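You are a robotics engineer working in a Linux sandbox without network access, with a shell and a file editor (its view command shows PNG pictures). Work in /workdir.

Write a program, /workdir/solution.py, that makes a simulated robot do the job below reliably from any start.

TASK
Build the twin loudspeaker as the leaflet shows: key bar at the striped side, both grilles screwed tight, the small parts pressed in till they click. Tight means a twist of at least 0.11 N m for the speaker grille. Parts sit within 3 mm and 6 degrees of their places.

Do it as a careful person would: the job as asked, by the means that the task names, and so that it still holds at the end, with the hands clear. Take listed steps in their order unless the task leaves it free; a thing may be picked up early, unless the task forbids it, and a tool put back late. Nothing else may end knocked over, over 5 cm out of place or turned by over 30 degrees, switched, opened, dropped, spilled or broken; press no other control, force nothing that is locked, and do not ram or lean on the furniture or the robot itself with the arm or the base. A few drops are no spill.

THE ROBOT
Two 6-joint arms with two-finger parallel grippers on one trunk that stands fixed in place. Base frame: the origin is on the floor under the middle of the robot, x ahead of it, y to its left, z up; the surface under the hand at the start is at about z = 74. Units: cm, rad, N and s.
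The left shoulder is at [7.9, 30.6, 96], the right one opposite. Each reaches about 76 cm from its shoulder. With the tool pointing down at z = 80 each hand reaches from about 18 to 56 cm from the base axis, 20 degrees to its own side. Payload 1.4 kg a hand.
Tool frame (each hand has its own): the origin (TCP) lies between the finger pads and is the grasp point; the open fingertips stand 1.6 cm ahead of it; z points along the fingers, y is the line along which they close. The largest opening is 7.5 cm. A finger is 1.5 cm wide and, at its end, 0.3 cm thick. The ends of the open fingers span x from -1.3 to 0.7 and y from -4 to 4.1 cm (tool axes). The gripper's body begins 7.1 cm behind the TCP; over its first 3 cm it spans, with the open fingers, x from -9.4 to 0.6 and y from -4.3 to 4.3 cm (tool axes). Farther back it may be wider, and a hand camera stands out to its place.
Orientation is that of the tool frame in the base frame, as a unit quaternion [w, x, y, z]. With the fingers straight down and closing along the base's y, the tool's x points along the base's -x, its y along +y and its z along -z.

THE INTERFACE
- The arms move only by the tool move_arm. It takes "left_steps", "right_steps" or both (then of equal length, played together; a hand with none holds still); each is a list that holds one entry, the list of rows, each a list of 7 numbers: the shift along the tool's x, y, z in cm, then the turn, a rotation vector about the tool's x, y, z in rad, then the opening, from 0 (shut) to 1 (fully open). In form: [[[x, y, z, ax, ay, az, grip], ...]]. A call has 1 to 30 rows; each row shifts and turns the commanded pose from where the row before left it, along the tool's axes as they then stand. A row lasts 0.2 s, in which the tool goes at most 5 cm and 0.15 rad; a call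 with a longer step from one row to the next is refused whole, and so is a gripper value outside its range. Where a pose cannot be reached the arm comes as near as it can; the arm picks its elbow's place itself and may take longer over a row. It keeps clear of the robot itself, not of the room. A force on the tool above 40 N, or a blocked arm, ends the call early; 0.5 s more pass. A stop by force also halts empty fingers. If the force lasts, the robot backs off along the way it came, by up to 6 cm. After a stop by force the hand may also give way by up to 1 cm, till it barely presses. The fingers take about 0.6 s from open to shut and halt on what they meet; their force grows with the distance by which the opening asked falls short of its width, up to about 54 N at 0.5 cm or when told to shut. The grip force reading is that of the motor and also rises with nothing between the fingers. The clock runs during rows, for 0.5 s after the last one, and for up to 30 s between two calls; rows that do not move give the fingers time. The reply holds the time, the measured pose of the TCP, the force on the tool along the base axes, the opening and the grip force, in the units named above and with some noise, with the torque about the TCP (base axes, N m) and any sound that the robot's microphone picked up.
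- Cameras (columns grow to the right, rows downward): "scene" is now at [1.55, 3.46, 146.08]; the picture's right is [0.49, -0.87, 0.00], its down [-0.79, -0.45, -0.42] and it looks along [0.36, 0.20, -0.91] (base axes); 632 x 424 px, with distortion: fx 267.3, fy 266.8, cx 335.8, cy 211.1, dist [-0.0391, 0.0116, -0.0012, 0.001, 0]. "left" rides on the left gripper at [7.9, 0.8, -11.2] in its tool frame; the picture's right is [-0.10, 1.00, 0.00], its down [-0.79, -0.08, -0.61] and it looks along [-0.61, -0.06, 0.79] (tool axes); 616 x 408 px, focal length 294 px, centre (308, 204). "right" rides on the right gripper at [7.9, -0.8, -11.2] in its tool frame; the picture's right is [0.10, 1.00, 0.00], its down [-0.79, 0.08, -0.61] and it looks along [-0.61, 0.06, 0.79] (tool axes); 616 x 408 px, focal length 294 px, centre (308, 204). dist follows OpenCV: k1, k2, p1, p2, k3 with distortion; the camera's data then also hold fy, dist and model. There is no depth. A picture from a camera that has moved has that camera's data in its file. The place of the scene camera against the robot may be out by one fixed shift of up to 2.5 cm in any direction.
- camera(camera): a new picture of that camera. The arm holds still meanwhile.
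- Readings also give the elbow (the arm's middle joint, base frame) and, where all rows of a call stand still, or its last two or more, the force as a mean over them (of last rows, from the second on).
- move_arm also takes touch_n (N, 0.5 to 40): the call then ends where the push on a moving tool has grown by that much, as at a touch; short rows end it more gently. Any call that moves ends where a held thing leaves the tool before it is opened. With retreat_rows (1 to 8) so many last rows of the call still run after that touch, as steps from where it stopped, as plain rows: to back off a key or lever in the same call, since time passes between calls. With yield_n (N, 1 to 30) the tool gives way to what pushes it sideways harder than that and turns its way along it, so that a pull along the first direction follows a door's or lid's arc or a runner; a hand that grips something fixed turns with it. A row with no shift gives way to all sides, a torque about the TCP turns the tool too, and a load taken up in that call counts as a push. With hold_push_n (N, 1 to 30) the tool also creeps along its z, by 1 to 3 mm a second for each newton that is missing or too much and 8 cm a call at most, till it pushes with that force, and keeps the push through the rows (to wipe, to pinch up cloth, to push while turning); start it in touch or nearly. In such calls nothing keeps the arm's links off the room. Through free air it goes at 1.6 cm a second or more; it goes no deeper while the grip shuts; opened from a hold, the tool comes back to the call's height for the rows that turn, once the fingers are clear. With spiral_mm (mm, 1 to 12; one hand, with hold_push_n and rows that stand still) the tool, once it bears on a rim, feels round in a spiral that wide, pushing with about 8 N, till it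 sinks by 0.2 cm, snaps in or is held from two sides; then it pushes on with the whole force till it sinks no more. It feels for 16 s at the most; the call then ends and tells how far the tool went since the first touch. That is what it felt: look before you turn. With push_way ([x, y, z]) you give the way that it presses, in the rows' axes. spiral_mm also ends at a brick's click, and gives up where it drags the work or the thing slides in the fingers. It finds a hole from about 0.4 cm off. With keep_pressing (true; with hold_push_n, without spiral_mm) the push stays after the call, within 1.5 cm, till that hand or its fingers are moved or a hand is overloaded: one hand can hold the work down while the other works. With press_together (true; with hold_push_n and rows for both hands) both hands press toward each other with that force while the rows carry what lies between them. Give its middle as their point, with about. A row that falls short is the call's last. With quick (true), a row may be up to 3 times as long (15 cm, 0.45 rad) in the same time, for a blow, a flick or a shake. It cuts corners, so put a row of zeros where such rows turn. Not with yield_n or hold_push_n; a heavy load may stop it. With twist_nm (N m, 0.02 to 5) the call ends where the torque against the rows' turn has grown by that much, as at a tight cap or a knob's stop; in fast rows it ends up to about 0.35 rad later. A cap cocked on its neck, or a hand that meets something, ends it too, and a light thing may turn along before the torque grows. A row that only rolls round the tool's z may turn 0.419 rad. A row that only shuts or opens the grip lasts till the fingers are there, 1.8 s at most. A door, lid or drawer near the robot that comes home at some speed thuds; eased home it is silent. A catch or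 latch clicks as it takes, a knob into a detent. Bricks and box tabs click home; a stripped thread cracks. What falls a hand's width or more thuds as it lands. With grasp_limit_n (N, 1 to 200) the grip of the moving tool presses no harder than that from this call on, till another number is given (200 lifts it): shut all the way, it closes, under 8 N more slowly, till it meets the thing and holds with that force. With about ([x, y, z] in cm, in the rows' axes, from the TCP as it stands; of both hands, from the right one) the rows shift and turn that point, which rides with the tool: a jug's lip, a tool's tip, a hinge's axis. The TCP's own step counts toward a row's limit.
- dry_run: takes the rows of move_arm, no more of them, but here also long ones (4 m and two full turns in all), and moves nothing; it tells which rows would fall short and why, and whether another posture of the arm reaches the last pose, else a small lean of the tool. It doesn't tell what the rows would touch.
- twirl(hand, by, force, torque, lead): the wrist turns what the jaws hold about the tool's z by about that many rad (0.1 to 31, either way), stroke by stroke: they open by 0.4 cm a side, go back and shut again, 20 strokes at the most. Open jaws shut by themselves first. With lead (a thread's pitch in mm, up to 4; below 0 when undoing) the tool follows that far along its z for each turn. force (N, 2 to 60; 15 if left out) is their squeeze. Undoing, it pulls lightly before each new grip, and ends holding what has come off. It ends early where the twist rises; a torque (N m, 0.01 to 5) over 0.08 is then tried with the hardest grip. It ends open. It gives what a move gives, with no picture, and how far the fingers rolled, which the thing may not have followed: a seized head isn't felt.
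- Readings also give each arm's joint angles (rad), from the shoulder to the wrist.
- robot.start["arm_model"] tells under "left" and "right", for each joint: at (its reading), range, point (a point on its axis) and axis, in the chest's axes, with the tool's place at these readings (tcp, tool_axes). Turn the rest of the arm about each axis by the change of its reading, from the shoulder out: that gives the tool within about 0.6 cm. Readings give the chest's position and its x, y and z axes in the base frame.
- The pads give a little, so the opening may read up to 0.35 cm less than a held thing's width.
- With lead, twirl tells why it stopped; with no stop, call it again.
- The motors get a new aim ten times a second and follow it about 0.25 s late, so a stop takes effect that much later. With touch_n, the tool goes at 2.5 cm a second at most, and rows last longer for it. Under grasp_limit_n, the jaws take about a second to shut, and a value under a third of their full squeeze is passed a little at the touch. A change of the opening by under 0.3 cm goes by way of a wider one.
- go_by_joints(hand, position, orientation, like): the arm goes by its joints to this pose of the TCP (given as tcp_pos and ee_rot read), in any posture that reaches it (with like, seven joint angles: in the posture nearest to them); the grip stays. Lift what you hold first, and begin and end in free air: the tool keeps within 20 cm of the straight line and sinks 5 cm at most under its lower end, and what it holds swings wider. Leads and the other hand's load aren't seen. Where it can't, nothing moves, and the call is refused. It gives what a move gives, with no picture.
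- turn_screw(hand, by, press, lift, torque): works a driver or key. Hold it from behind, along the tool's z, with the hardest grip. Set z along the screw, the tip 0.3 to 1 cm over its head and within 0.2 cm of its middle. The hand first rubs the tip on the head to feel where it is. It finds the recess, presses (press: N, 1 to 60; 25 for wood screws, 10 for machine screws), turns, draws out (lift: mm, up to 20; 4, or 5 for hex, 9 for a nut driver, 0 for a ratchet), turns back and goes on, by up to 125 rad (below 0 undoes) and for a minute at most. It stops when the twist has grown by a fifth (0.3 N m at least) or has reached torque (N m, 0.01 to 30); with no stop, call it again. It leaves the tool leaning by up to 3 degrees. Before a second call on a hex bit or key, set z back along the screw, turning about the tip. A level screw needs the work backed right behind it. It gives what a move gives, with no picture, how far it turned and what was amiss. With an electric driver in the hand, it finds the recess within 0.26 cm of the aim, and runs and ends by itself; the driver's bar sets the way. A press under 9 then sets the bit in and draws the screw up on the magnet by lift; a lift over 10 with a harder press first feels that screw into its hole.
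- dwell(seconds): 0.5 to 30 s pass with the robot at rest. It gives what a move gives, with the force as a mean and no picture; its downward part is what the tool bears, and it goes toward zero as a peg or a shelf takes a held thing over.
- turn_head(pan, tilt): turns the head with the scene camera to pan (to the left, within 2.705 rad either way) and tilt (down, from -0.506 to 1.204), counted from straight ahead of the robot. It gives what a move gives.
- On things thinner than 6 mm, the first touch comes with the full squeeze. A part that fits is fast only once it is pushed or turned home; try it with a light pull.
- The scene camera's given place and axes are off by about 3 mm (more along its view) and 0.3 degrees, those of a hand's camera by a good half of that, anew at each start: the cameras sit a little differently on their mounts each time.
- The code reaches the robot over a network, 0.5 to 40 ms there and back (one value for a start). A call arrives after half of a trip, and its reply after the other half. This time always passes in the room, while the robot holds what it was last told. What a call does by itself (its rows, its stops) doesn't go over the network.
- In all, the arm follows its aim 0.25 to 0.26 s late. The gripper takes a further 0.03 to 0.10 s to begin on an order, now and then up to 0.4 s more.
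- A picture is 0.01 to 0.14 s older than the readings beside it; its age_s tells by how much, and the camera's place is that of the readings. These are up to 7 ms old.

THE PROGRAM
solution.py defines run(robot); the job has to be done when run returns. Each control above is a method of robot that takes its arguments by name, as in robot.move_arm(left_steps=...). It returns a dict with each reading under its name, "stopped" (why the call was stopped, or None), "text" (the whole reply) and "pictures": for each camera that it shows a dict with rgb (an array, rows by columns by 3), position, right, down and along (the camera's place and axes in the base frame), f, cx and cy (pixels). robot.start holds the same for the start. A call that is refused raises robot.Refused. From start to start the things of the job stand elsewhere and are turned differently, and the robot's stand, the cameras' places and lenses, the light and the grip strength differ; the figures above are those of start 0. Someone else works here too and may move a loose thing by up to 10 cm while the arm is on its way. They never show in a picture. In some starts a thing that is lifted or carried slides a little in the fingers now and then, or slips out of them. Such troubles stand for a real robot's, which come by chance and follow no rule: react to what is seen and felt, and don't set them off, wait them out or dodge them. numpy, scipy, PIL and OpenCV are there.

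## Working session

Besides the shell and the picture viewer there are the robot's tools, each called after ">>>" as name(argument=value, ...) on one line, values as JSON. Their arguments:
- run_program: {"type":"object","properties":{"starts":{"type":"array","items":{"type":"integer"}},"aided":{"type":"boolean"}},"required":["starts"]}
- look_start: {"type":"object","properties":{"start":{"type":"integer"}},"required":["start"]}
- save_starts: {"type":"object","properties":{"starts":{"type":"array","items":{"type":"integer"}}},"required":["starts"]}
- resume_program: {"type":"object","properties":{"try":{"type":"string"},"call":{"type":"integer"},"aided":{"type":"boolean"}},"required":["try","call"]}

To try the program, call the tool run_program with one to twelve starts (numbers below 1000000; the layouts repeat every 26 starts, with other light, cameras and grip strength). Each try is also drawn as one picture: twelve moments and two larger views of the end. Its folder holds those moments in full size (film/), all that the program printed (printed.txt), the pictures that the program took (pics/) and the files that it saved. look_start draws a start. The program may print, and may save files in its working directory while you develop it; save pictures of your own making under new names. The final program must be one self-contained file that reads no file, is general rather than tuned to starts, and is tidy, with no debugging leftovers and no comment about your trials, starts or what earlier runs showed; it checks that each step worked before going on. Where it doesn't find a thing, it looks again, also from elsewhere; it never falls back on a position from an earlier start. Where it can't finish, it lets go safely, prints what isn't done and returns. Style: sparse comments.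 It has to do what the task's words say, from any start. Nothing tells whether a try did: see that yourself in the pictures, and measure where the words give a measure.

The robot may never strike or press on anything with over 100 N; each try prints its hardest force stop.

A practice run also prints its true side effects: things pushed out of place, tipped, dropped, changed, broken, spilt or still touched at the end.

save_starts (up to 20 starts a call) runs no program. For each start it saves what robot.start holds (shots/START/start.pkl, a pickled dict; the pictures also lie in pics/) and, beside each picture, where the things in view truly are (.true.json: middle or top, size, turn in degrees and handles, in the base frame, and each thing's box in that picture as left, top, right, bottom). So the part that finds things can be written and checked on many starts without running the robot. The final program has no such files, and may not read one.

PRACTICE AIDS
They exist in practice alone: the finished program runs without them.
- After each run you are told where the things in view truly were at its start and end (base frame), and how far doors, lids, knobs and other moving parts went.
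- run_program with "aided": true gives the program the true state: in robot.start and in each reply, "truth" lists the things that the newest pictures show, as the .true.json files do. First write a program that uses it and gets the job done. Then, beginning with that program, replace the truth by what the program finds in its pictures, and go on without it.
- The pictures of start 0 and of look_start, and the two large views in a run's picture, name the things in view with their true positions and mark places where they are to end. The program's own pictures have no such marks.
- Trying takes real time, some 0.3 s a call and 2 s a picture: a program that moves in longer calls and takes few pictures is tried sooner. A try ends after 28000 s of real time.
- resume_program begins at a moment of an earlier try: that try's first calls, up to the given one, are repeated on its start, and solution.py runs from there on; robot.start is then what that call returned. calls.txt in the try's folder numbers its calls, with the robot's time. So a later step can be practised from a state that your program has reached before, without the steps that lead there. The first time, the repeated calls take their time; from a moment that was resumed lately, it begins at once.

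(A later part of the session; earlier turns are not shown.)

```bash
cd /workdir && cat src/j_*.py
```

```text
# ---------------------------------------------------------------- getting about

PARK = np.array([-1.5, -0.2, 1.6, 1.4, PI / 2, 0])
CELLS = np.array([(x, y, TABLE + 0.8) for x in np.arange(18, 86, 3.0) for y in np.arange(-90, 91, 3.0)])


def stance(azimuth, pitch):
    """The tool's axes with the fingers leaning by pitch toward azimuth."""
    return rz(azimuth) @ ry(-pitch) @ DOWN


def bearing(arm, point):
    d = point - shoulder(arm.side)
    return np.arctan2(d[1], d[0]), norm(d[:2])


class Motion(Sight):
    def __init__(self, robot):
        super().__init__(robot)
        self.dice, self.wary = np.random.default_rng(0), False
        self.unparked, self.unseen, self.failed_grips = set(self.arms), np.ones(len(CELLS)), []

    def obstacles(self, *skip):
        return [(t.shape, t.pose.inv, t.centre, t.kind.radius, t.pose(t.kind.hull)[:, 2].max())
                for t in self.things if t not in skip and not isinstance(t.parent, Arm)]

    @staticmethod
    def clearance(P, room, obstacles, far=3.0, table=True):
        out = min(far, (P[:, 2] - room).min() - TABLE if table else far)
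        if (P[:, 0] - room).min() < 17.6 + far:
            out = min(out, (TRUNK.distance(P) - room).min() - 0.8)
        low = P[:, 2] - room
        for shape, inverse, centre, radius, top in obstacles:
            k = np.flatnonzero(low < top + out)
            k = k[norm(P[k] - centre) - room[k] < radius + out]
            if len(k):
                out = min(out, (shape.distance(inverse(P[k])) - room[k]).min())
        return out

    def carried_points(self, arm):
        return arm.points(max(arm.width, arm.grip * OPEN), None if arm.held is None else arm.held.local(arm.held.kind.skin))

    @staticmethod
    def raised(arm, q, height):
        pose = arm.model(q)[0]
        inward = unit((shoulder(arm.side) - pose.p) * [1, 1, 0])
        for back in (0, 0.3, 0.7, 1.2):
            higher = arm.joints(pose.shifted(height * (UP + back * inward)), 0.0)
            if higher is not None:
                return higher
        return q - [0, height / 50, 0, 0, 0, 0]

    def route(self, arm, goal):
        """Readings that lead straight up, across in free air, and straight down to goal."""
        pts, room = self.carried_points(arm)
        obstacles, want = self.obstacles(), 2.2 + 1.5 * arm.doubt()

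        def free(qs):
            return self.clearance(np.concatenate([arm.model(q)[0](pts[::2]) for q in qs]), np.tile(room[::2], len(qs)),
                                  obstacles, want + 1)

        def ladder(q, extra):
            steps = [q]
            while len(steps) < 10 and (free(steps[-1:]) < want + 0.3 or extra > 0):
                extra -= 1.5 * (free(steps[-1:]) >= want + 0.3)
                steps.append(self.raised(arm, q, 1.5 * len(steps)))
            return steps

        best = -np.inf, None
        for extra, fold in ((0, 0), (1.5, 0), (3, 0), (6, 0), (3, 0.5), (6, 0.5), (9, 0), (6, 1)):
            up, down = ladder(arm.q, extra), ladder(goal, extra)
            across = [up[-1], down[-1]]
            if fold:
                tucked = [q + fold * np.r_[0, PARK[1:4] - q[1:4], 0, 0] for q in across]
                across[1:1] = tucked
            gap = min(free(np.linspace(a, b, 2 + int(norm(b - a) / 0.06))) for a, b in zip(across, across[1:]))
            if gap > best[0]:
                best = gap, up[1:] + across[1:-1] + down[::-1]
            if gap > want:
                break
        return best[1]

    def rise(self, arm, height=2.5):
        arm.lead([self.raised(arm, arm.q, h) for h in np.linspace(0, height, 4)[1:]], speed=0.4)

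    def travel(self, arm, goal, exact=False, speed=0.8):
        q = arm.joints(goal, 0.0) if isinstance(goal, Pose) else goal
        if q is None:
            raise Trouble("out of reach")
        for other in self.arms:
            if other is not arm and other in self.unparked and goal is not PARK:
                self.park(other)
        self.unparked.add(arm)
        for _ in range(2):
            if arm.adrift or norm(arm.aim - arm.q) > 0.05:
                self.rise(arm, 3)
                arm.resync(arm.q)
            if arm.lead(self.route(arm, q), speed=speed):
                return arm.resync(arm.aim) if exact else None
            arm.adrift = True
        raise Trouble("the %s arm was stopped on its way" % arm.side)

    def park(self, arm):
        if arm in self.unparked:
            self.travel(arm, PARK)
            self.unparked.discard(arm)

    def viewpoint(self, arm, point, azimuth, pitch, distance, row=130):
        R, mount = stance(azimuth, pitch), arm.mount
        return Pose(point - distance * unit(R @ mount.R @ [0, (row - 204) / 294, 1]) - R @ mount.p, R)

    def can_look(self, arm, pose, obstacles):
        pts, room = self.carried_points(arm)
        need = 1.5 + 2 * arm.doubt()
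        return arm.joints(pose, 0.08) is not None and self.clearance(pose(pts), room, obstacles, need + 1) > need

    def hiding(self, eye, point, but=None):
        """The share of a spot that things hide from eye, or more than all of it behind the robot's trunk."""
        rim = point + circle(0, 0, 0.8, 0, 6)
        behind = [t.shape.hides(t.pose.inv(rim), t.pose.inv(eye), 0.15) for t in self.things
                  if t is not but and 1 < norm(t.centre - point) < 18 + t.kind.radius]
        return np.any(behind + [np.zeros(6)], 0).mean() + 2 * TRUNK.hides(rim, eye, 0.4).any()

    def look_at(self, point, distance=24, avoid=(), thing=None, slant=0.15):
        """A hand camera's view of point, from another side than those in avoid, or None."""
        obstacles, options = self.obstacles(), []
        for arm in self.arms:
            azimuth, reach = bearing(arm, point)
            for turn in (0, 0.4, -0.4, 0.9, -0.9, 1.5, -1.5):
                for pitch in (0.15, -0.15, 0.4, 0.65):
                    for far in (1, 1.25, 1.55):
                        pose = self.viewpoint(arm, point, azimuth + turn, pitch, distance * far)
                        eye = pose(arm.mount.p)
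                        same = sum(np.exp(-(norm(unit(eye - point) - unit(e - point)) / 0.35) ** 2) for e in avoid)
                        cost = 0.2 * abs(turn) + abs(pitch - slant) + 2 * (far - 1) + 2 * same + reach / 40
                        options.append((cost + 0.5 * (arm not in self.unparked), arm, pose, eye))
        best = np.inf, None, None
        for cost, arm, pose, eye in sorted(options, key=lambda o: o[0]):
            if cost < best[0] and self.can_look(arm, pose, obstacles):
                stretch = max(BEND + 0.7 - arm.joints(pose)[2], 0)
                best = min(best, (cost + 3 * self.hiding(eye, point, thing) + 2 * stretch, arm, pose), key=lambda o: o[0])
        if best[1] is not None:
            self.travel(best[1], best[2])
            return best[1].view()

    def orient(self, view, thing):
        """Observe a nearly symmetric thing, and weigh up which way round it stands."""
        others, pose = self.covers(view, thing.centre, thing.kind.radius, thing), thing.local
        fits = []
        for turn in (0, PI):
            thing.local = pose @ Pose(R=rz(turn))
            fits.append(thing.sight(view, others))
        flip = int(fits[1].match > fits[0].match)
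        best, half = fits[flip], Pose(R=rz(PI))
        thing.local = pose @ half if flip and best.good else pose
        if best.good:
            other = track(view, thing.shape, best.pose @ half, prior_info([0.05] * 3 + [0.005] * 3), others, (2, 1.5, 1.5))
            lead = (best.match - other.match) * best.count + (1 - 2 * flip) * thing.lead
            thing.accept(view, best)
            thing.local = thing.local @ half if lead < 0 else thing.local
            thing.lead, thing.sure = abs(lead), abs(lead) > 50
        return best.good

    def calibrate(self, arm, looks):
        """Learn the arm's errors by looking at the large things from many postures."""
        good = 0
        for _ in range(looks + 6):
            targets = [t for t in self.things if t.name in ("case", "baffle", "rack")]
            obstacles, best = self.obstacles(), (-np.inf, None)
            for _ in range(150):
                thing = targets[self.dice.integers(len(targets))]
                first = arm.doubt() > 0.8
                point = thing.centre + [*self.dice.uniform(-3, 3, 2) * (not first), 1]
                turn, pitch = self.dice.uniform([-1.6, -0.25], [1.6, 0.7]) * (0.5 if first else 1)
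                pose = self.viewpoint(arm, point, bearing(arm, point)[0] + turn, pitch, self.dice.uniform(20, 32) + 10 * first, 115)
                q = arm.joints(pose, 0.1)
                if q is not None and self.can_look(arm, pose, obstacles):
                    S = self.belief.spread(self.belief.rows((arm.at, arm.model(q)[1])) * np.c_[[1, 1, 1, 15, 15, 15]])
                    gain = (1 if first else np.trace(S)) * (0.4 if thing.name == "rack" else 1 if thing.sure else 2) \
                        / norm(pose(arm.mount.p) - point)
                    best = max(best, (gain * self.dice.uniform(0.7, 1), pose), key=lambda o: o[0])
            if best[1] is None:
                break
            self.travel(arm, best[1])
            good += self.see_large(arm.view())
            if good >= looks:
                return True
        return False

    @staticmethod
    def in_sight(view, P, things, margin):
        seen = view.clear(view.project(P), margin) & ~TRUNK.hides(P, view.cam.p, 0.5)
        for t in things:
            if t.name in LARGE:
                seen &= ~t.shape.hides(t.pose.inv(P), t.pose.inv(view.cam.p), 0.5)
        return seen

    def share_seen(self, view, thing):
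        pose = thing.pose
        P = pose(thing.kind.skin)
        if view.cam.inv(P)[:, 2].min() < 2:
            return 0.0
        seen = view.clear(view.project(P), 2)
        for shape, at, grow in self.covers(view, thing.centre, thing.kind.radius, thing):
            seen &= ~shape.hides(at.inv(P), at.inv(view.cam.p), -0.03)
        return seen.mean()

    def see_large(self, view):
        """Observe the case, baffle and rack as far as they show. Tells whether one was found."""
        found = False
        shown = [(self.share_seen(view, t), t) for t in self.things if t.name in ("case", "baffle", "rack")]
        for share, thing in sorted(shown, key=lambda s: -s[0] / norm(s[1].centre - view.cam.p)):
            if share > 0.4 and norm(thing.centre - view.cam.p) < 55:
                if thing.kind.period > PI and not thing.sure:
                    found |= self.orient(view, thing)
                else:
                    good = self.observe(view, thing).good or share > 0.6 and self.follow(view, thing)
                    thing.astray = not good and (thing.astray or share > 0.8)
                    found |= good
        return found

    def follow(self, view, thing):
        """Observe a large thing that may have been pushed a little, with what is built into it."""
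        root, kept = lineage(thing)[0], self.belief.P.copy()
        root.stir(1.2, 0.06)
        if self.observe(view, thing, 0.55).good:
            return True
        self.belief.P = kept
        return False

    def scan(self, view, within=36):
        """Bring the list up to date with all that a close view shows."""
        self.see_large(view)
        near = np.flatnonzero((norm(CELLS - view.cam.p) < within) & (view.cam.inv(CELLS)[:, 2] > 5))
        self.unseen[near[self.in_sight(view, CELLS[near], self.things, 12)]] *= 0.2
        known, doubtful = [], []
        for t in list(self.things):
            plain = t.name in SMALL and t.parent is None and norm(t.centre - view.cam.p) < within \
                and self.share_seen(view, t) > 0.85
            (doubtful if plain and not (t.sure and self.confirm(view, t)) else known).append(t)
        for guess in self.find_small(view, known, within + 4):
            twins = [t for t in self.things if t.name in SMALL and t.parent is None and norm(t.centre - guess.centre) < 1.3
                     or t in doubtful and t.name == guess.name and norm(t.centre - guess.centre) < 3]
            if not any(t not in doubtful for t in twins):
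                self.rethink(view, known, twins, [guess] + guess.rivals)
        for t in doubtful:
            if t in self.things:
                self.rethink(view, known, [t], [])

    def rethink(self, view, known, twins, guesses):
        """Put in place of doubtful things what best explains this view and the last ones of their spot."""
        guesses = guesses + [g for t in twins for g in t.guesses]
        for t in twins:
            self.forget(t)
        if not guesses:
            return
        look = view, view.blind | self.taken(view, known, 2), self.covers(view, guesses[0].centre, 3, among=known)
        looks = [look for t in twins for look in t.looks][-2:] + [look]
        trials = weigh(looks, guesses)
        trial, best = trials[0], trials[0][-1]
        rivals = [t for t in trials if not t[-1].like(best)]
        margin = evidence(trial) - max([0] + [evidence(t) for t in rivals])
        match = sum(g.support for g in trial) / max(sum(g.fit.count for g in trial), 1)
        say("  rethink", best.name, best.centre[:2], "%.0f" % np.degrees(best.pose.tilt), len(looks), "m%.2f margin %.0f of %.0f" % (match, margin, evidence(trial)), ["%.2f/%.2f" % (g.match, g.share) for g in trial], [(t[-1].name, round(np.degrees(t[-1].pose.tilt))) for t in rivals[:1]])
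        spare = self.wary and sum(t.sure for t in self.named(best.name)) >= KINDS[best.name].count
        if match > 0.4 and best.match > 0.3 and any(g.plain(0.15) for g in trial) and evidence(trial) > 17 * spare:
            thing = self.note_down(view, best.name, best.pose, 0.15)
            if len(looks) == 1:
                sure = best.seen > 0.8 and match > 0.6 and best.plain(0.3) and best.pose.tilt < 0.01 and margin > 10 and not self.wary
            else:
                sure = match > 0.47 and any(g.plain(0.3) and g.seen > 0.6 for g in trial) and (margin > 10 or len(looks) > 2)
            thing.sure = sure and self.observe(view, thing, 0.35).good
            if not thing.sure:
                thing.looks, thing.guesses = looks, [max(t, key=lambda g: g.match) for t in [trial] + rivals[:5]]

    def confirm(self, view, thing):
        """Observe a thing, if its edges are plain, or faint and its colours are there."""
        fit = thing.sight(view, self.covers(view, thing.centre, thing.kind.radius, thing), 0.42 if thing.pose.tilt < 0.01 else 0.33)
        if fit.good and not (thing.sure and fit.match > 0.54):
            self.colours(view)
            guess = Patch.around(view, view.blind, thing.name, fit.pose).judge(thing.name, fit.pose)
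            guess.match = fit.match
            fit.good = guess.plain(0.15)
        if fit.good:
            thing.accept(view, fit)
        return fit.good

    def survey(self, pan=0.0):
        for arm in self.arms:
            self.park(arm)
        self.robot.turn_head(pan=pan, tilt=1.0)
        view = self.head.view()
        if self.table is None:
            self.find_table(view)
        if not self.named("leaflet"):
            self.find_leaflet(view)
        self.find_large(view)
        for guess in self.find_small(view, list(self.things), 150, topple=False):
            if guess.match > 0.3 and min(bearing(arm, guess.pose.p)[1] for arm in self.arms) < 80:
                self.note_down(view, guess.name, guess.pose, 0.3)
        return view

    def inspect(self, distance=26):
        """Have a close look at each thing that isn't known for sure."""
        eyes = []
        for _ in range(60):
            todo = [t for t in self.things if t.name in SMALL and not t.sure]
            if not todo:
                return
            side = -1 if self.arms[1] in self.unparked else 1
            thing = max(todo, key=lambda t: side * t.centre[1])
            spot = thing.centre
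            before = [eye for at, eye in eyes if norm(at - spot) < 2]
            near = [t.centre for t in todo if norm(t.centre - spot) < 12 and not before and not thing.looks and distance > 20]
            view = len(before) < 4 and self.look_at(np.mean(near + [spot], 0), 19 if thing.looks else distance,
                                                    before + [look[0].cam.p for look in thing.looks], thing, 0.15 + 0.4 * (len(thing.looks) == 1))
            if view:
                eyes.append((spot, view.cam.p))
                self.scan(view)
            else:
                self.forget(thing)
```

```bash
cd /workdir && cat src/k_*.py
```

```text
# ---------------------------------------------------------------- choosing grips and places

TURNS = (0, 0.3, -0.3, 0.6, -0.6, 0.9, -0.9, 1.2, -1.2, 1.5, -1.5, 1.85, -1.85)
PITCHES = (0.17, 0.0, 0.32, -0.2, 0.46, 0.58, 0.7, 0.8, 0.9, -0.4, -0.55)


class Seat:
    """Where a part belongs on its host, how deep it goes in and how much play it has there.
    press, for a part that clicks in, is the height at which fingertips push it home and how far apart.
    thread is how much further down a part screws. The finer the fit, the less the hand should lean,
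    since its camera can't tell distance."""

    def __init__(self, name, on, at, depth, play, press=None, thread=0.0):
        self.name, self.on, self.local = name, on, Pose(at)
        self.depth, self.play, self.press, self.thread, self.thing = depth, play, press, thread, None
        self.short = 0.45 * depth if press else 0.05 if thread else 0.6
        self.lean = 0.3 if play < 0.15 else 0.6

    @property
    def host(self):
        return self.on.thing if isinstance(self.on, Seat) else self.on

    @property
    def pose(self):
        return self.host.pose @ self.local


class Grip:
    """A way to hold a thing: the tool's pose and the middle of the grip, in the thing's frame."""

    def __init__(self, arm, tool, point, width, cost):
        self.arm, self.tool, self.point, self.width, self.cost = arm, tool, np.array(point, float), width, cost
        self.strain, self.opening = cost, None


class Place:
    """Where a held thing is to go, how far short of it the fingers let it come, and how wide they may open there."""

    def __init__(self, pose, cost, short, opening):
        self.pose, self.cost, self.short, self.opening = pose, cost, short, opening


def heading(R):
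    return np.arctan2(-R[0, 1], R[1, 1])


def pitch_of(R):
    return np.arctan2(-R[2, 0], -R[2, 2])


def way_out(R):
    """The steepest way along which open fingers slide off what lies between them."""
    return unit(UP - R[2, 1] * R[:, 1])


class Planner(Motion):
    @staticmethod
    def strain(arm, pose):
        """What it costs to work with the tool at this pose; infinite if it can't be done."""
        q = arm.joints(pose, 0.04)
        if q is None or arm.joints(pose.shifted(3 * UP), 0.01) is None:
            return np.inf
        margin = np.minimum(q - Q_LO, Q_HI - q)
        pitch = pitch_of(pose.R)
        return 4 * np.maximum(0.2 - margin, 0).sum() + 2 * max(0.65 + BEND - q[2], 0) + 0.12 * abs(q[5]) \
            + 0.3 * abs(q[4] - PI / 2) + abs(pitch - 0.15) + 2 * max(pitch - 0.5, 0) + max(-pitch, 0)

    def hand_gap(self, arm, pose, width, obstacles, table=True):
        pts, room = arm.points(width)
        gap = self.clearance(pose(pts), room, obstacles, 1.5, False)
        return min(gap, (pose(pts)[:, 2] - room).min() - TABLE + 0.2) if table else gap

    def grips(self, thing):
        """All grips that an arm can reach, the best first. Whether they are free is left to vet."""
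        pose, out = thing.pose, []
        for rank, (point, closing, width, reach) in enumerate(thing.kind.grips):
            spot, any_way = pose(point), closing is None and abs(pose.R[2, 2]) > 0.97
            for arm in self.arms:
                azimuth, far = bearing(arm, spot)
                if any_way:
                    ways = [rz(azimuth + turn)[:, 1] for turn in TURNS]
                else:
                    y = unit(np.cross(UP, pose.R[:, 2])) if closing is None else pose.R @ rz(closing)[:, 0]
                    ways = [y, -y] if abs(y[2]) < 0.75 else []
                for y in ways * int(far < 73):
                    z = unit(y * y[2] - UP)
                    for pitch in PITCHES:
                        R = np.c_[np.cross(y, z), y, z] @ ry(-pitch)
                        tool = Pose(spot - R @ [0.05 + 0.25 * np.sin(pitch), 0, reach], R)
                        tool.p[2] += max(TABLE + 0.14 - tool(finger_points(width))[:, 2].min(), 0)
                        cost = self.strain(arm, tool) + 0.1 * rank + thing.kind.mass * 1.5 * norm((spot - thing.centre)[:2])
                        if cost < np.inf:
                            out.append(Grip(arm, pose.inv @ tool, point, width, cost))
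        return sorted(out, key=lambda g: g.cost)

    def vet(self, thing, grip, obstacles):
        """Find how wide the fingers may open on their way to a grip."""
        for rise in np.arange(0, 0.4 if thing.parent is None else 0.6, 0.05):
            lifted = grip.tool.shifted(rise * thing.pose.R[2])
            if thing.shape.distance(lifted(finger_points(grip.width + 0.5))).min() > 0.1 and (
                    thing.parent is None or self.hand_gap(grip.arm, thing.pose @ lifted, grip.width + 0.4, obstacles) > 0.2):
                break
        else:
            return False
        arm, tool = grip.arm, thing.pose @ lifted
        up = way_out(tool.R)
        for penalty, extra in ((0, 1.8), (0.2, 1.2), (0.7, 0.7), (1.5, 0.4)):
            opening = min(grip.width + extra, OPEN)
            gap = min(self.hand_gap(arm, tool.shifted(h * up), w, obstacles)
                      for h, w in ((0, opening), (0, grip.width), (1.5, opening), (3, opening)))
            swept = np.concatenate([tool.shifted(h * up)(finger_points(opening)) for h in (0, 0.6, 1.3, 2)])
            if gap > 0.2 and thing.shape.distance(thing.pose.inv(swept)).min() > 0.09:
                view = max(self.hiding(tool.shifted(h * up)(arm.mount.p), thing.centre, thing) for h in (1, 3))
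                grip.tool, grip.opening = lifted, opening
                grip.cost += penalty + 2 * max(0.3 - gap, 0) + 3 * view + max(0.8 - opening + grip.width, 0)
                grip.cost += 1.5 * sum(a is arm and norm(tool.minus(p) * [1, 1, 1, 6, 6, 6]) < 2.2 for a, p in self.failed_grips)
                return view < 1.5
        return False

    def place(self, grip, pose, obstacles, short=0.0, limit=np.inf):
        """Whether the grip can bring its thing to within short above this pose."""
        arm, tool = grip.arm, pose @ grip.tool
        if limit <= 0 or not -0.7 < pitch_of(tool.R) < 1.2 or abs(tool.R[2, 1]) > 0.75:
            return None
        cost = self.strain(arm, tool) + 2 * abs(tool.R[2, 1])
        if TRUNK.hides(pose.p + circle(0, 0, 1, 0, 4), tool(arm.mount.p), 0.4).any():
            return None
        rise = 0.0
        while rise <= short and cost + rise < limit:
            gap = self.hand_gap(arm, tool.shifted(rise * UP), grip.width, obstacles)
            for penalty, extra in ((0, 1.0), (0.4, 0.5)) * int(gap > 0.04):
                opening = min(grip.width + extra, OPEN)
                if all(self.hand_gap(arm, tool.shifted((rise + h) * UP), opening, obstacles) > (0.12 if h else 0.04) for h in (0, 0.5, 2)):
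                    beside = self.hand_gap(arm, tool.shifted((rise + 0.5) * UP), grip.width, obstacles)
                    return Place(pose, cost + penalty + rise + 6 * max(0.3 - beside, 0), rise, opening)
            rise += max(0.06, 0.05 - gap)
        return None

    def placing(self, grip, kind, pose, obstacles, short=0.1, limit=np.inf):
        """The best place among those that the thing's symmetry makes alike, or None."""
        y = grip.tool.R[:, 1]
        if kind.period:
            turns = np.arange(0, 6.28, kind.period)
        elif abs(pose.R[2, 2]) > 0.97:
            turns = (bearing(grip.arm, pose.p)[0] - heading(pose.R @ grip.tool.R) + np.array(TURNS)) * np.sign(pose.R[2, 2])
        else:
            turns = np.arctan2(pose.R[2, 1], pose.R[2, 0]) - np.arctan2(y[1], y[0]) + np.array([PI / 2, -PI / 2])
        best = None
        for turn in turns:
            found = self.place(grip, pose @ Pose(R=rz(turn)), obstacles, short, limit)
            if found and found.cost < limit:
                best, limit = found, found.cost
        return best

    def offers(self, thing, obstacles):
        """The free grips, about the best first, without those that a round thing makes alike."""
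        given = []
        for grip in self.grips(thing):
            key = grip.arm, round(pitch_of(thing.pose.R @ grip.tool.R), 2), round(grip.point[2], 1)
            if given.count(key) < 3 and self.vet(thing, grip, obstacles):
                if not thing.kind.period and abs(thing.pose.R[2, 2]) > 0.97:
                    given += [key] * (3 if grip.cost < grip.strain + 0.1 else 1)
                given += [key] * int(grip.strain > 3)
                yield grip

    def choose(self, thing, pose, short=0.1, offers=None, obstacles=None, lean=np.inf):
        """The cheapest way to bring a thing to a pose in one move: cost, grip and place."""
        obstacles, best = obstacles or self.obstacles(thing), (np.inf, None, None)
        for grip in offers or self.offers(thing, obstacles):
            if grip.strain > best[0]:
                break
            cost = grip.cost + 0.2 * (grip.arm not in self.unparked) + 20 * max(pitch_of(grip.tool.R) - lean, 0)
            place = self.placing(grip, thing.kind, pose, obstacles, short, best[0] - cost)
            if place:
                best = cost + place.cost, grip, place
        return best

    def raking(self, thing):
        """How to draw a part nearer: the arm, its pose with the shut fingers sloping down over the part, their lowest point,
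        and whether that lies behind the part or only on it. On its side the hand reaches furthest. None if there's no way."""
        arm, obstacles = min(self.arms, key=lambda a: bearing(a, thing.centre)[1]), self.obstacles(thing)
        azimuth, top = bearing(arm, thing.centre)[0], thing.pose(thing.kind.hull)[:, 2].max()
        ahead = rz(azimuth)[:, 0]
        edge = 0.1 * (thing.shape.distance(thing.pose.inv(thing.centre + np.outer(np.arange(0.1, 4, 0.1), ahead))) < 0.4).sum()
        depths = [edge + 1.0, edge + 0.6, edge + 0.2] + [d for d in np.arange(0.8, 0.7 - edge, -0.4) if d < edge - 0.6]
        for depth, pitch, turn, side in product(depths, np.arange(0.55, 1.25, 0.05), (0, 0.2, -0.2), (1, -1, 0)):
            R, tip = stance(azimuth + turn, pitch) @ rz(side * PI / 2), np.array([0.05 if side else 0.5, -0.28 * side, TIP])
            drop = np.clip((depth - edge + 0.4) / np.tan(pitch + 0.17), 0, top - TABLE - 0.2)
            tool = Pose(np.r_[thing.centre[:2], top - drop] + depth * ahead - R @ tip, R)
            if arm.joints(tool, 0.05) is not None and self.hand_gap(arm, tool, 0, obstacles) > 0.3 and all(
                    self.hand_gap(arm, tool.shifted(-h * ahead - 0.5 * UP), 0, obstacles, False) > 0.3 for h in (0, 2.5)):
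                return arm, tool, tip, depth > edge
        return None

    def room_at(self, points, but, keep_off=None):
        """How far each point of the table is from everything on it, and from the case if it stood at keep_off."""
        P = np.c_[points, np.full(len(points), TABLE + 0.3)]
        out = np.minimum(self.inland(P), P[:, 0] - 19)
        if keep_off is not None:
            out = np.minimum(out, norm(np.maximum(np.abs(keep_off.inv(P)[:, :2]) - [11.3, 5.8], 0)) - 0.7)
        for t in self.things:
            if t is not but and t.parent is None:
                lo, hi, Q = t.kind.hull.min(0)[:2], t.kind.hull.max(0)[:2], t.pose.inv(P)[:, :2]
                gap = norm(Q - np.clip(Q, lo, hi)) if t.name in LARGE else norm((P - t.centre)[:, :2]) - t.kind.radius
                out = np.minimum(out, gap - 1.0 * (t.name in ("case", "leaflet")))
        return out

    def spots(self, thing, toward, keep_off=None):
        """Free spots of the table within easy reach as cost, place and turn (None for any), the best first."""
        grid = np.stack(np.meshgrid(np.arange(26, 58, 2.0), np.arange(-56, 57, 2.0)), -1).reshape(-1, 2)
        far = np.array([norm(grid - shoulder(arm.side)[:2]) for arm in toward]).min(0)
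        grid, far = grid[(far < 56) & (far > 24)], far[(far < 56) & (far > 24)]
        cost = 0.12 * np.maximum(far - 43, 0) + 0.1 * np.maximum(30 - far, 0) + 0.02 * norm(grid - thing.centre[:2])
        if thing.name in SMALL:
            room = self.room_at(grid, thing, keep_off) - thing.kind.radius
            out = [(c + 0.25 * max(5.5 - r, 0), p, None) for c, p, r in zip(cost, grid, room) if r > 1.5]
        else:
            plan = np.array([(x, y, 0) for x in np.linspace(-11, 11, 11) for y in np.linspace(-5.5, 5.5, 6)])
            out = []
            for yaw in np.arange(12) * PI / 12:
                room = self.room_at((grid[:, None] + (plan @ rz(yaw).T)[:, :2]).reshape(-1, 2), thing, keep_off)
                out += [(c + 0.5 * max(3 - r, 0), p, yaw) for c, p, r in zip(cost, grid, room.reshape(len(grid), -1).min(1)) if r > 1.0]
        return sorted(out, key=lambda o: o[0])

    def staging(self, thing, seat=None, keep_off=None):
        """The cheapest way to put a thing down elsewhere, from where it goes well to its seat: cost, grip and place."""
        kind, here, obstacles = thing.kind, thing.local, self.obstacles(thing)
        offers = list(self.offers(thing, obstacles))
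        toward = [min(self.arms, key=lambda a: bearing(a, seat.pose.p)[1])] if seat else self.arms
        spots, options = [], []
        for cost, spot, yaw in self.spots(thing, toward, keep_off) + self.spots(thing, self.arms, keep_off):
            reached = any(bearing(arm, np.r_[spot, 0])[1] < 60 for arm in {g.arm for g in offers})
            if reached and len(spots) < 6 and all(norm(spot - p) > 9 or yaw != y for _, p, y in spots):
                spots.append((cost, spot, yaw))
        for cost, spot, yaw in spots * bool(offers):
            for R in kind.rests[:1] if here.tilt < 0.1 else kind.rests + kind.leans * int(here.tilt > 2):
                level = abs(R[2, 2]) > 0.999
                for turn in np.arange(0, kind.period + 0.01 if level else 6.28, PI / 6) if yaw is None else (yaw, yaw + PI):
                    pose = kind.resting(*spot, rz(turn) @ R)
                    first, grip, place = self.choose(thing, pose, 0.1, offers, obstacles)
                    if grip and (norm(pose.p - here.p) > 5 or norm(place.pose.minus(here)[3:]) > 0.4):
                        options.append((first + cost, grip, place))
        best = np.inf, None, None
        for cost, grip, place in sorted(options, key=lambda o: o[0])[:40]:
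            if cost + 0.5 < best[0]:
                thing.local = place.pose
                onward = self.choose(thing, seat.pose, seat.short, lean=seat.lean)[0] if seat else np.inf
                thing.local = here
                best = min(best, (cost + min(onward, 7 * bool(seat) + 4 * place.pose.tilt), grip, place), key=lambda o: o[0])
        return best

    def accessible(self, seat, obstacles):
        """Whether some grip leaves room for the hand at a seat."""
        thing = self.named(seat.name)[0]
        here, thing.local = thing.local, seat.pose
        grips, thing.local = self.grips(thing), here
        high = seat.pose.shifted(seat.short * UP)
        return any(self.hand_gap(g.arm, high @ g.tool, g.width + 1, obstacles) > 0.2 for g in grips if g.cost < 1.3)

    def bench_spots(self, case):
        """Poses for the case in good reach of the arms, with what stands in their way, the best first."""
        out, pose = [], case.local
        others = [t for t in self.things if t is not case and t.parent is None]
        skins = [t.pose(t.kind.skin if t.name in LARGE else t.kind.centre[None]) for t in others]
        marks = np.array([(*p, 0) for p in COLLARS + POSTS])
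        corners = np.array([(x, y, 0) for x in (-11.3, 11.3) for y in (-5.8, 5.8)])
        bases = np.array([shoulder(side)[:2] for side in SIDES])
        P = np.concatenate(skins)
        starts = np.cumsum([0] + [len(s) for s in skins])[:-1]
        size = np.array([0 if t.name in LARGE else t.kind.radius for t in others])
        fixed = np.array([t.name in ("rack", "leaflet") for t in others])
        dear = np.array([9.0 if t.name == "baffle" else 4.0 if t.kind.size < 3.5 else 2.5 for t in others])
        poses = [flat(x, y, pose.yaw + turn) for x in np.arange(24, 48, 2.0) for y in np.arange(-24, 25, 2.0)
                 for turn in np.radians(np.arange(-90, 91, 15))]
        for at in poses + [pose]:
            far = norm(at(marks)[:, None, :2] - bases)
            if far[:2].min(1).max() > 45.5 or far.min() < 24 or self.inland(at(corners)).min() < 0.5 or at(corners)[:, 0].min() < 19:
                continue
            gap = np.minimum.reduceat(norm(np.maximum(np.abs(at.inv(P)[:, :2]) - [11.3, 5.8], 0)), starts) - size
            blocked = (gap < 1.2) & (at is not pose)
            if not (blocked & fixed).any():
                cost = dear[blocked].sum() + 0.6 * (np.maximum(3.5 - gap, 0) * ~blocked * ~fixed).sum() \
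                    + 0.2 * np.maximum(far.max(0) - 48, 0).sum() + 1.5 * (at is not pose) + 0.5 * abs(wrap(at.yaw - pose.yaw)) \
                    + 0.5 * max(far[:2].min(1).max() - 42, 0) + 0.3 * max(23 - at(corners)[:, 0].min(), 0)
                out.append((cost, at, [t for t, b in zip(others, blocked) if b]))
        return sorted(out, key=lambda o: o[0])
```

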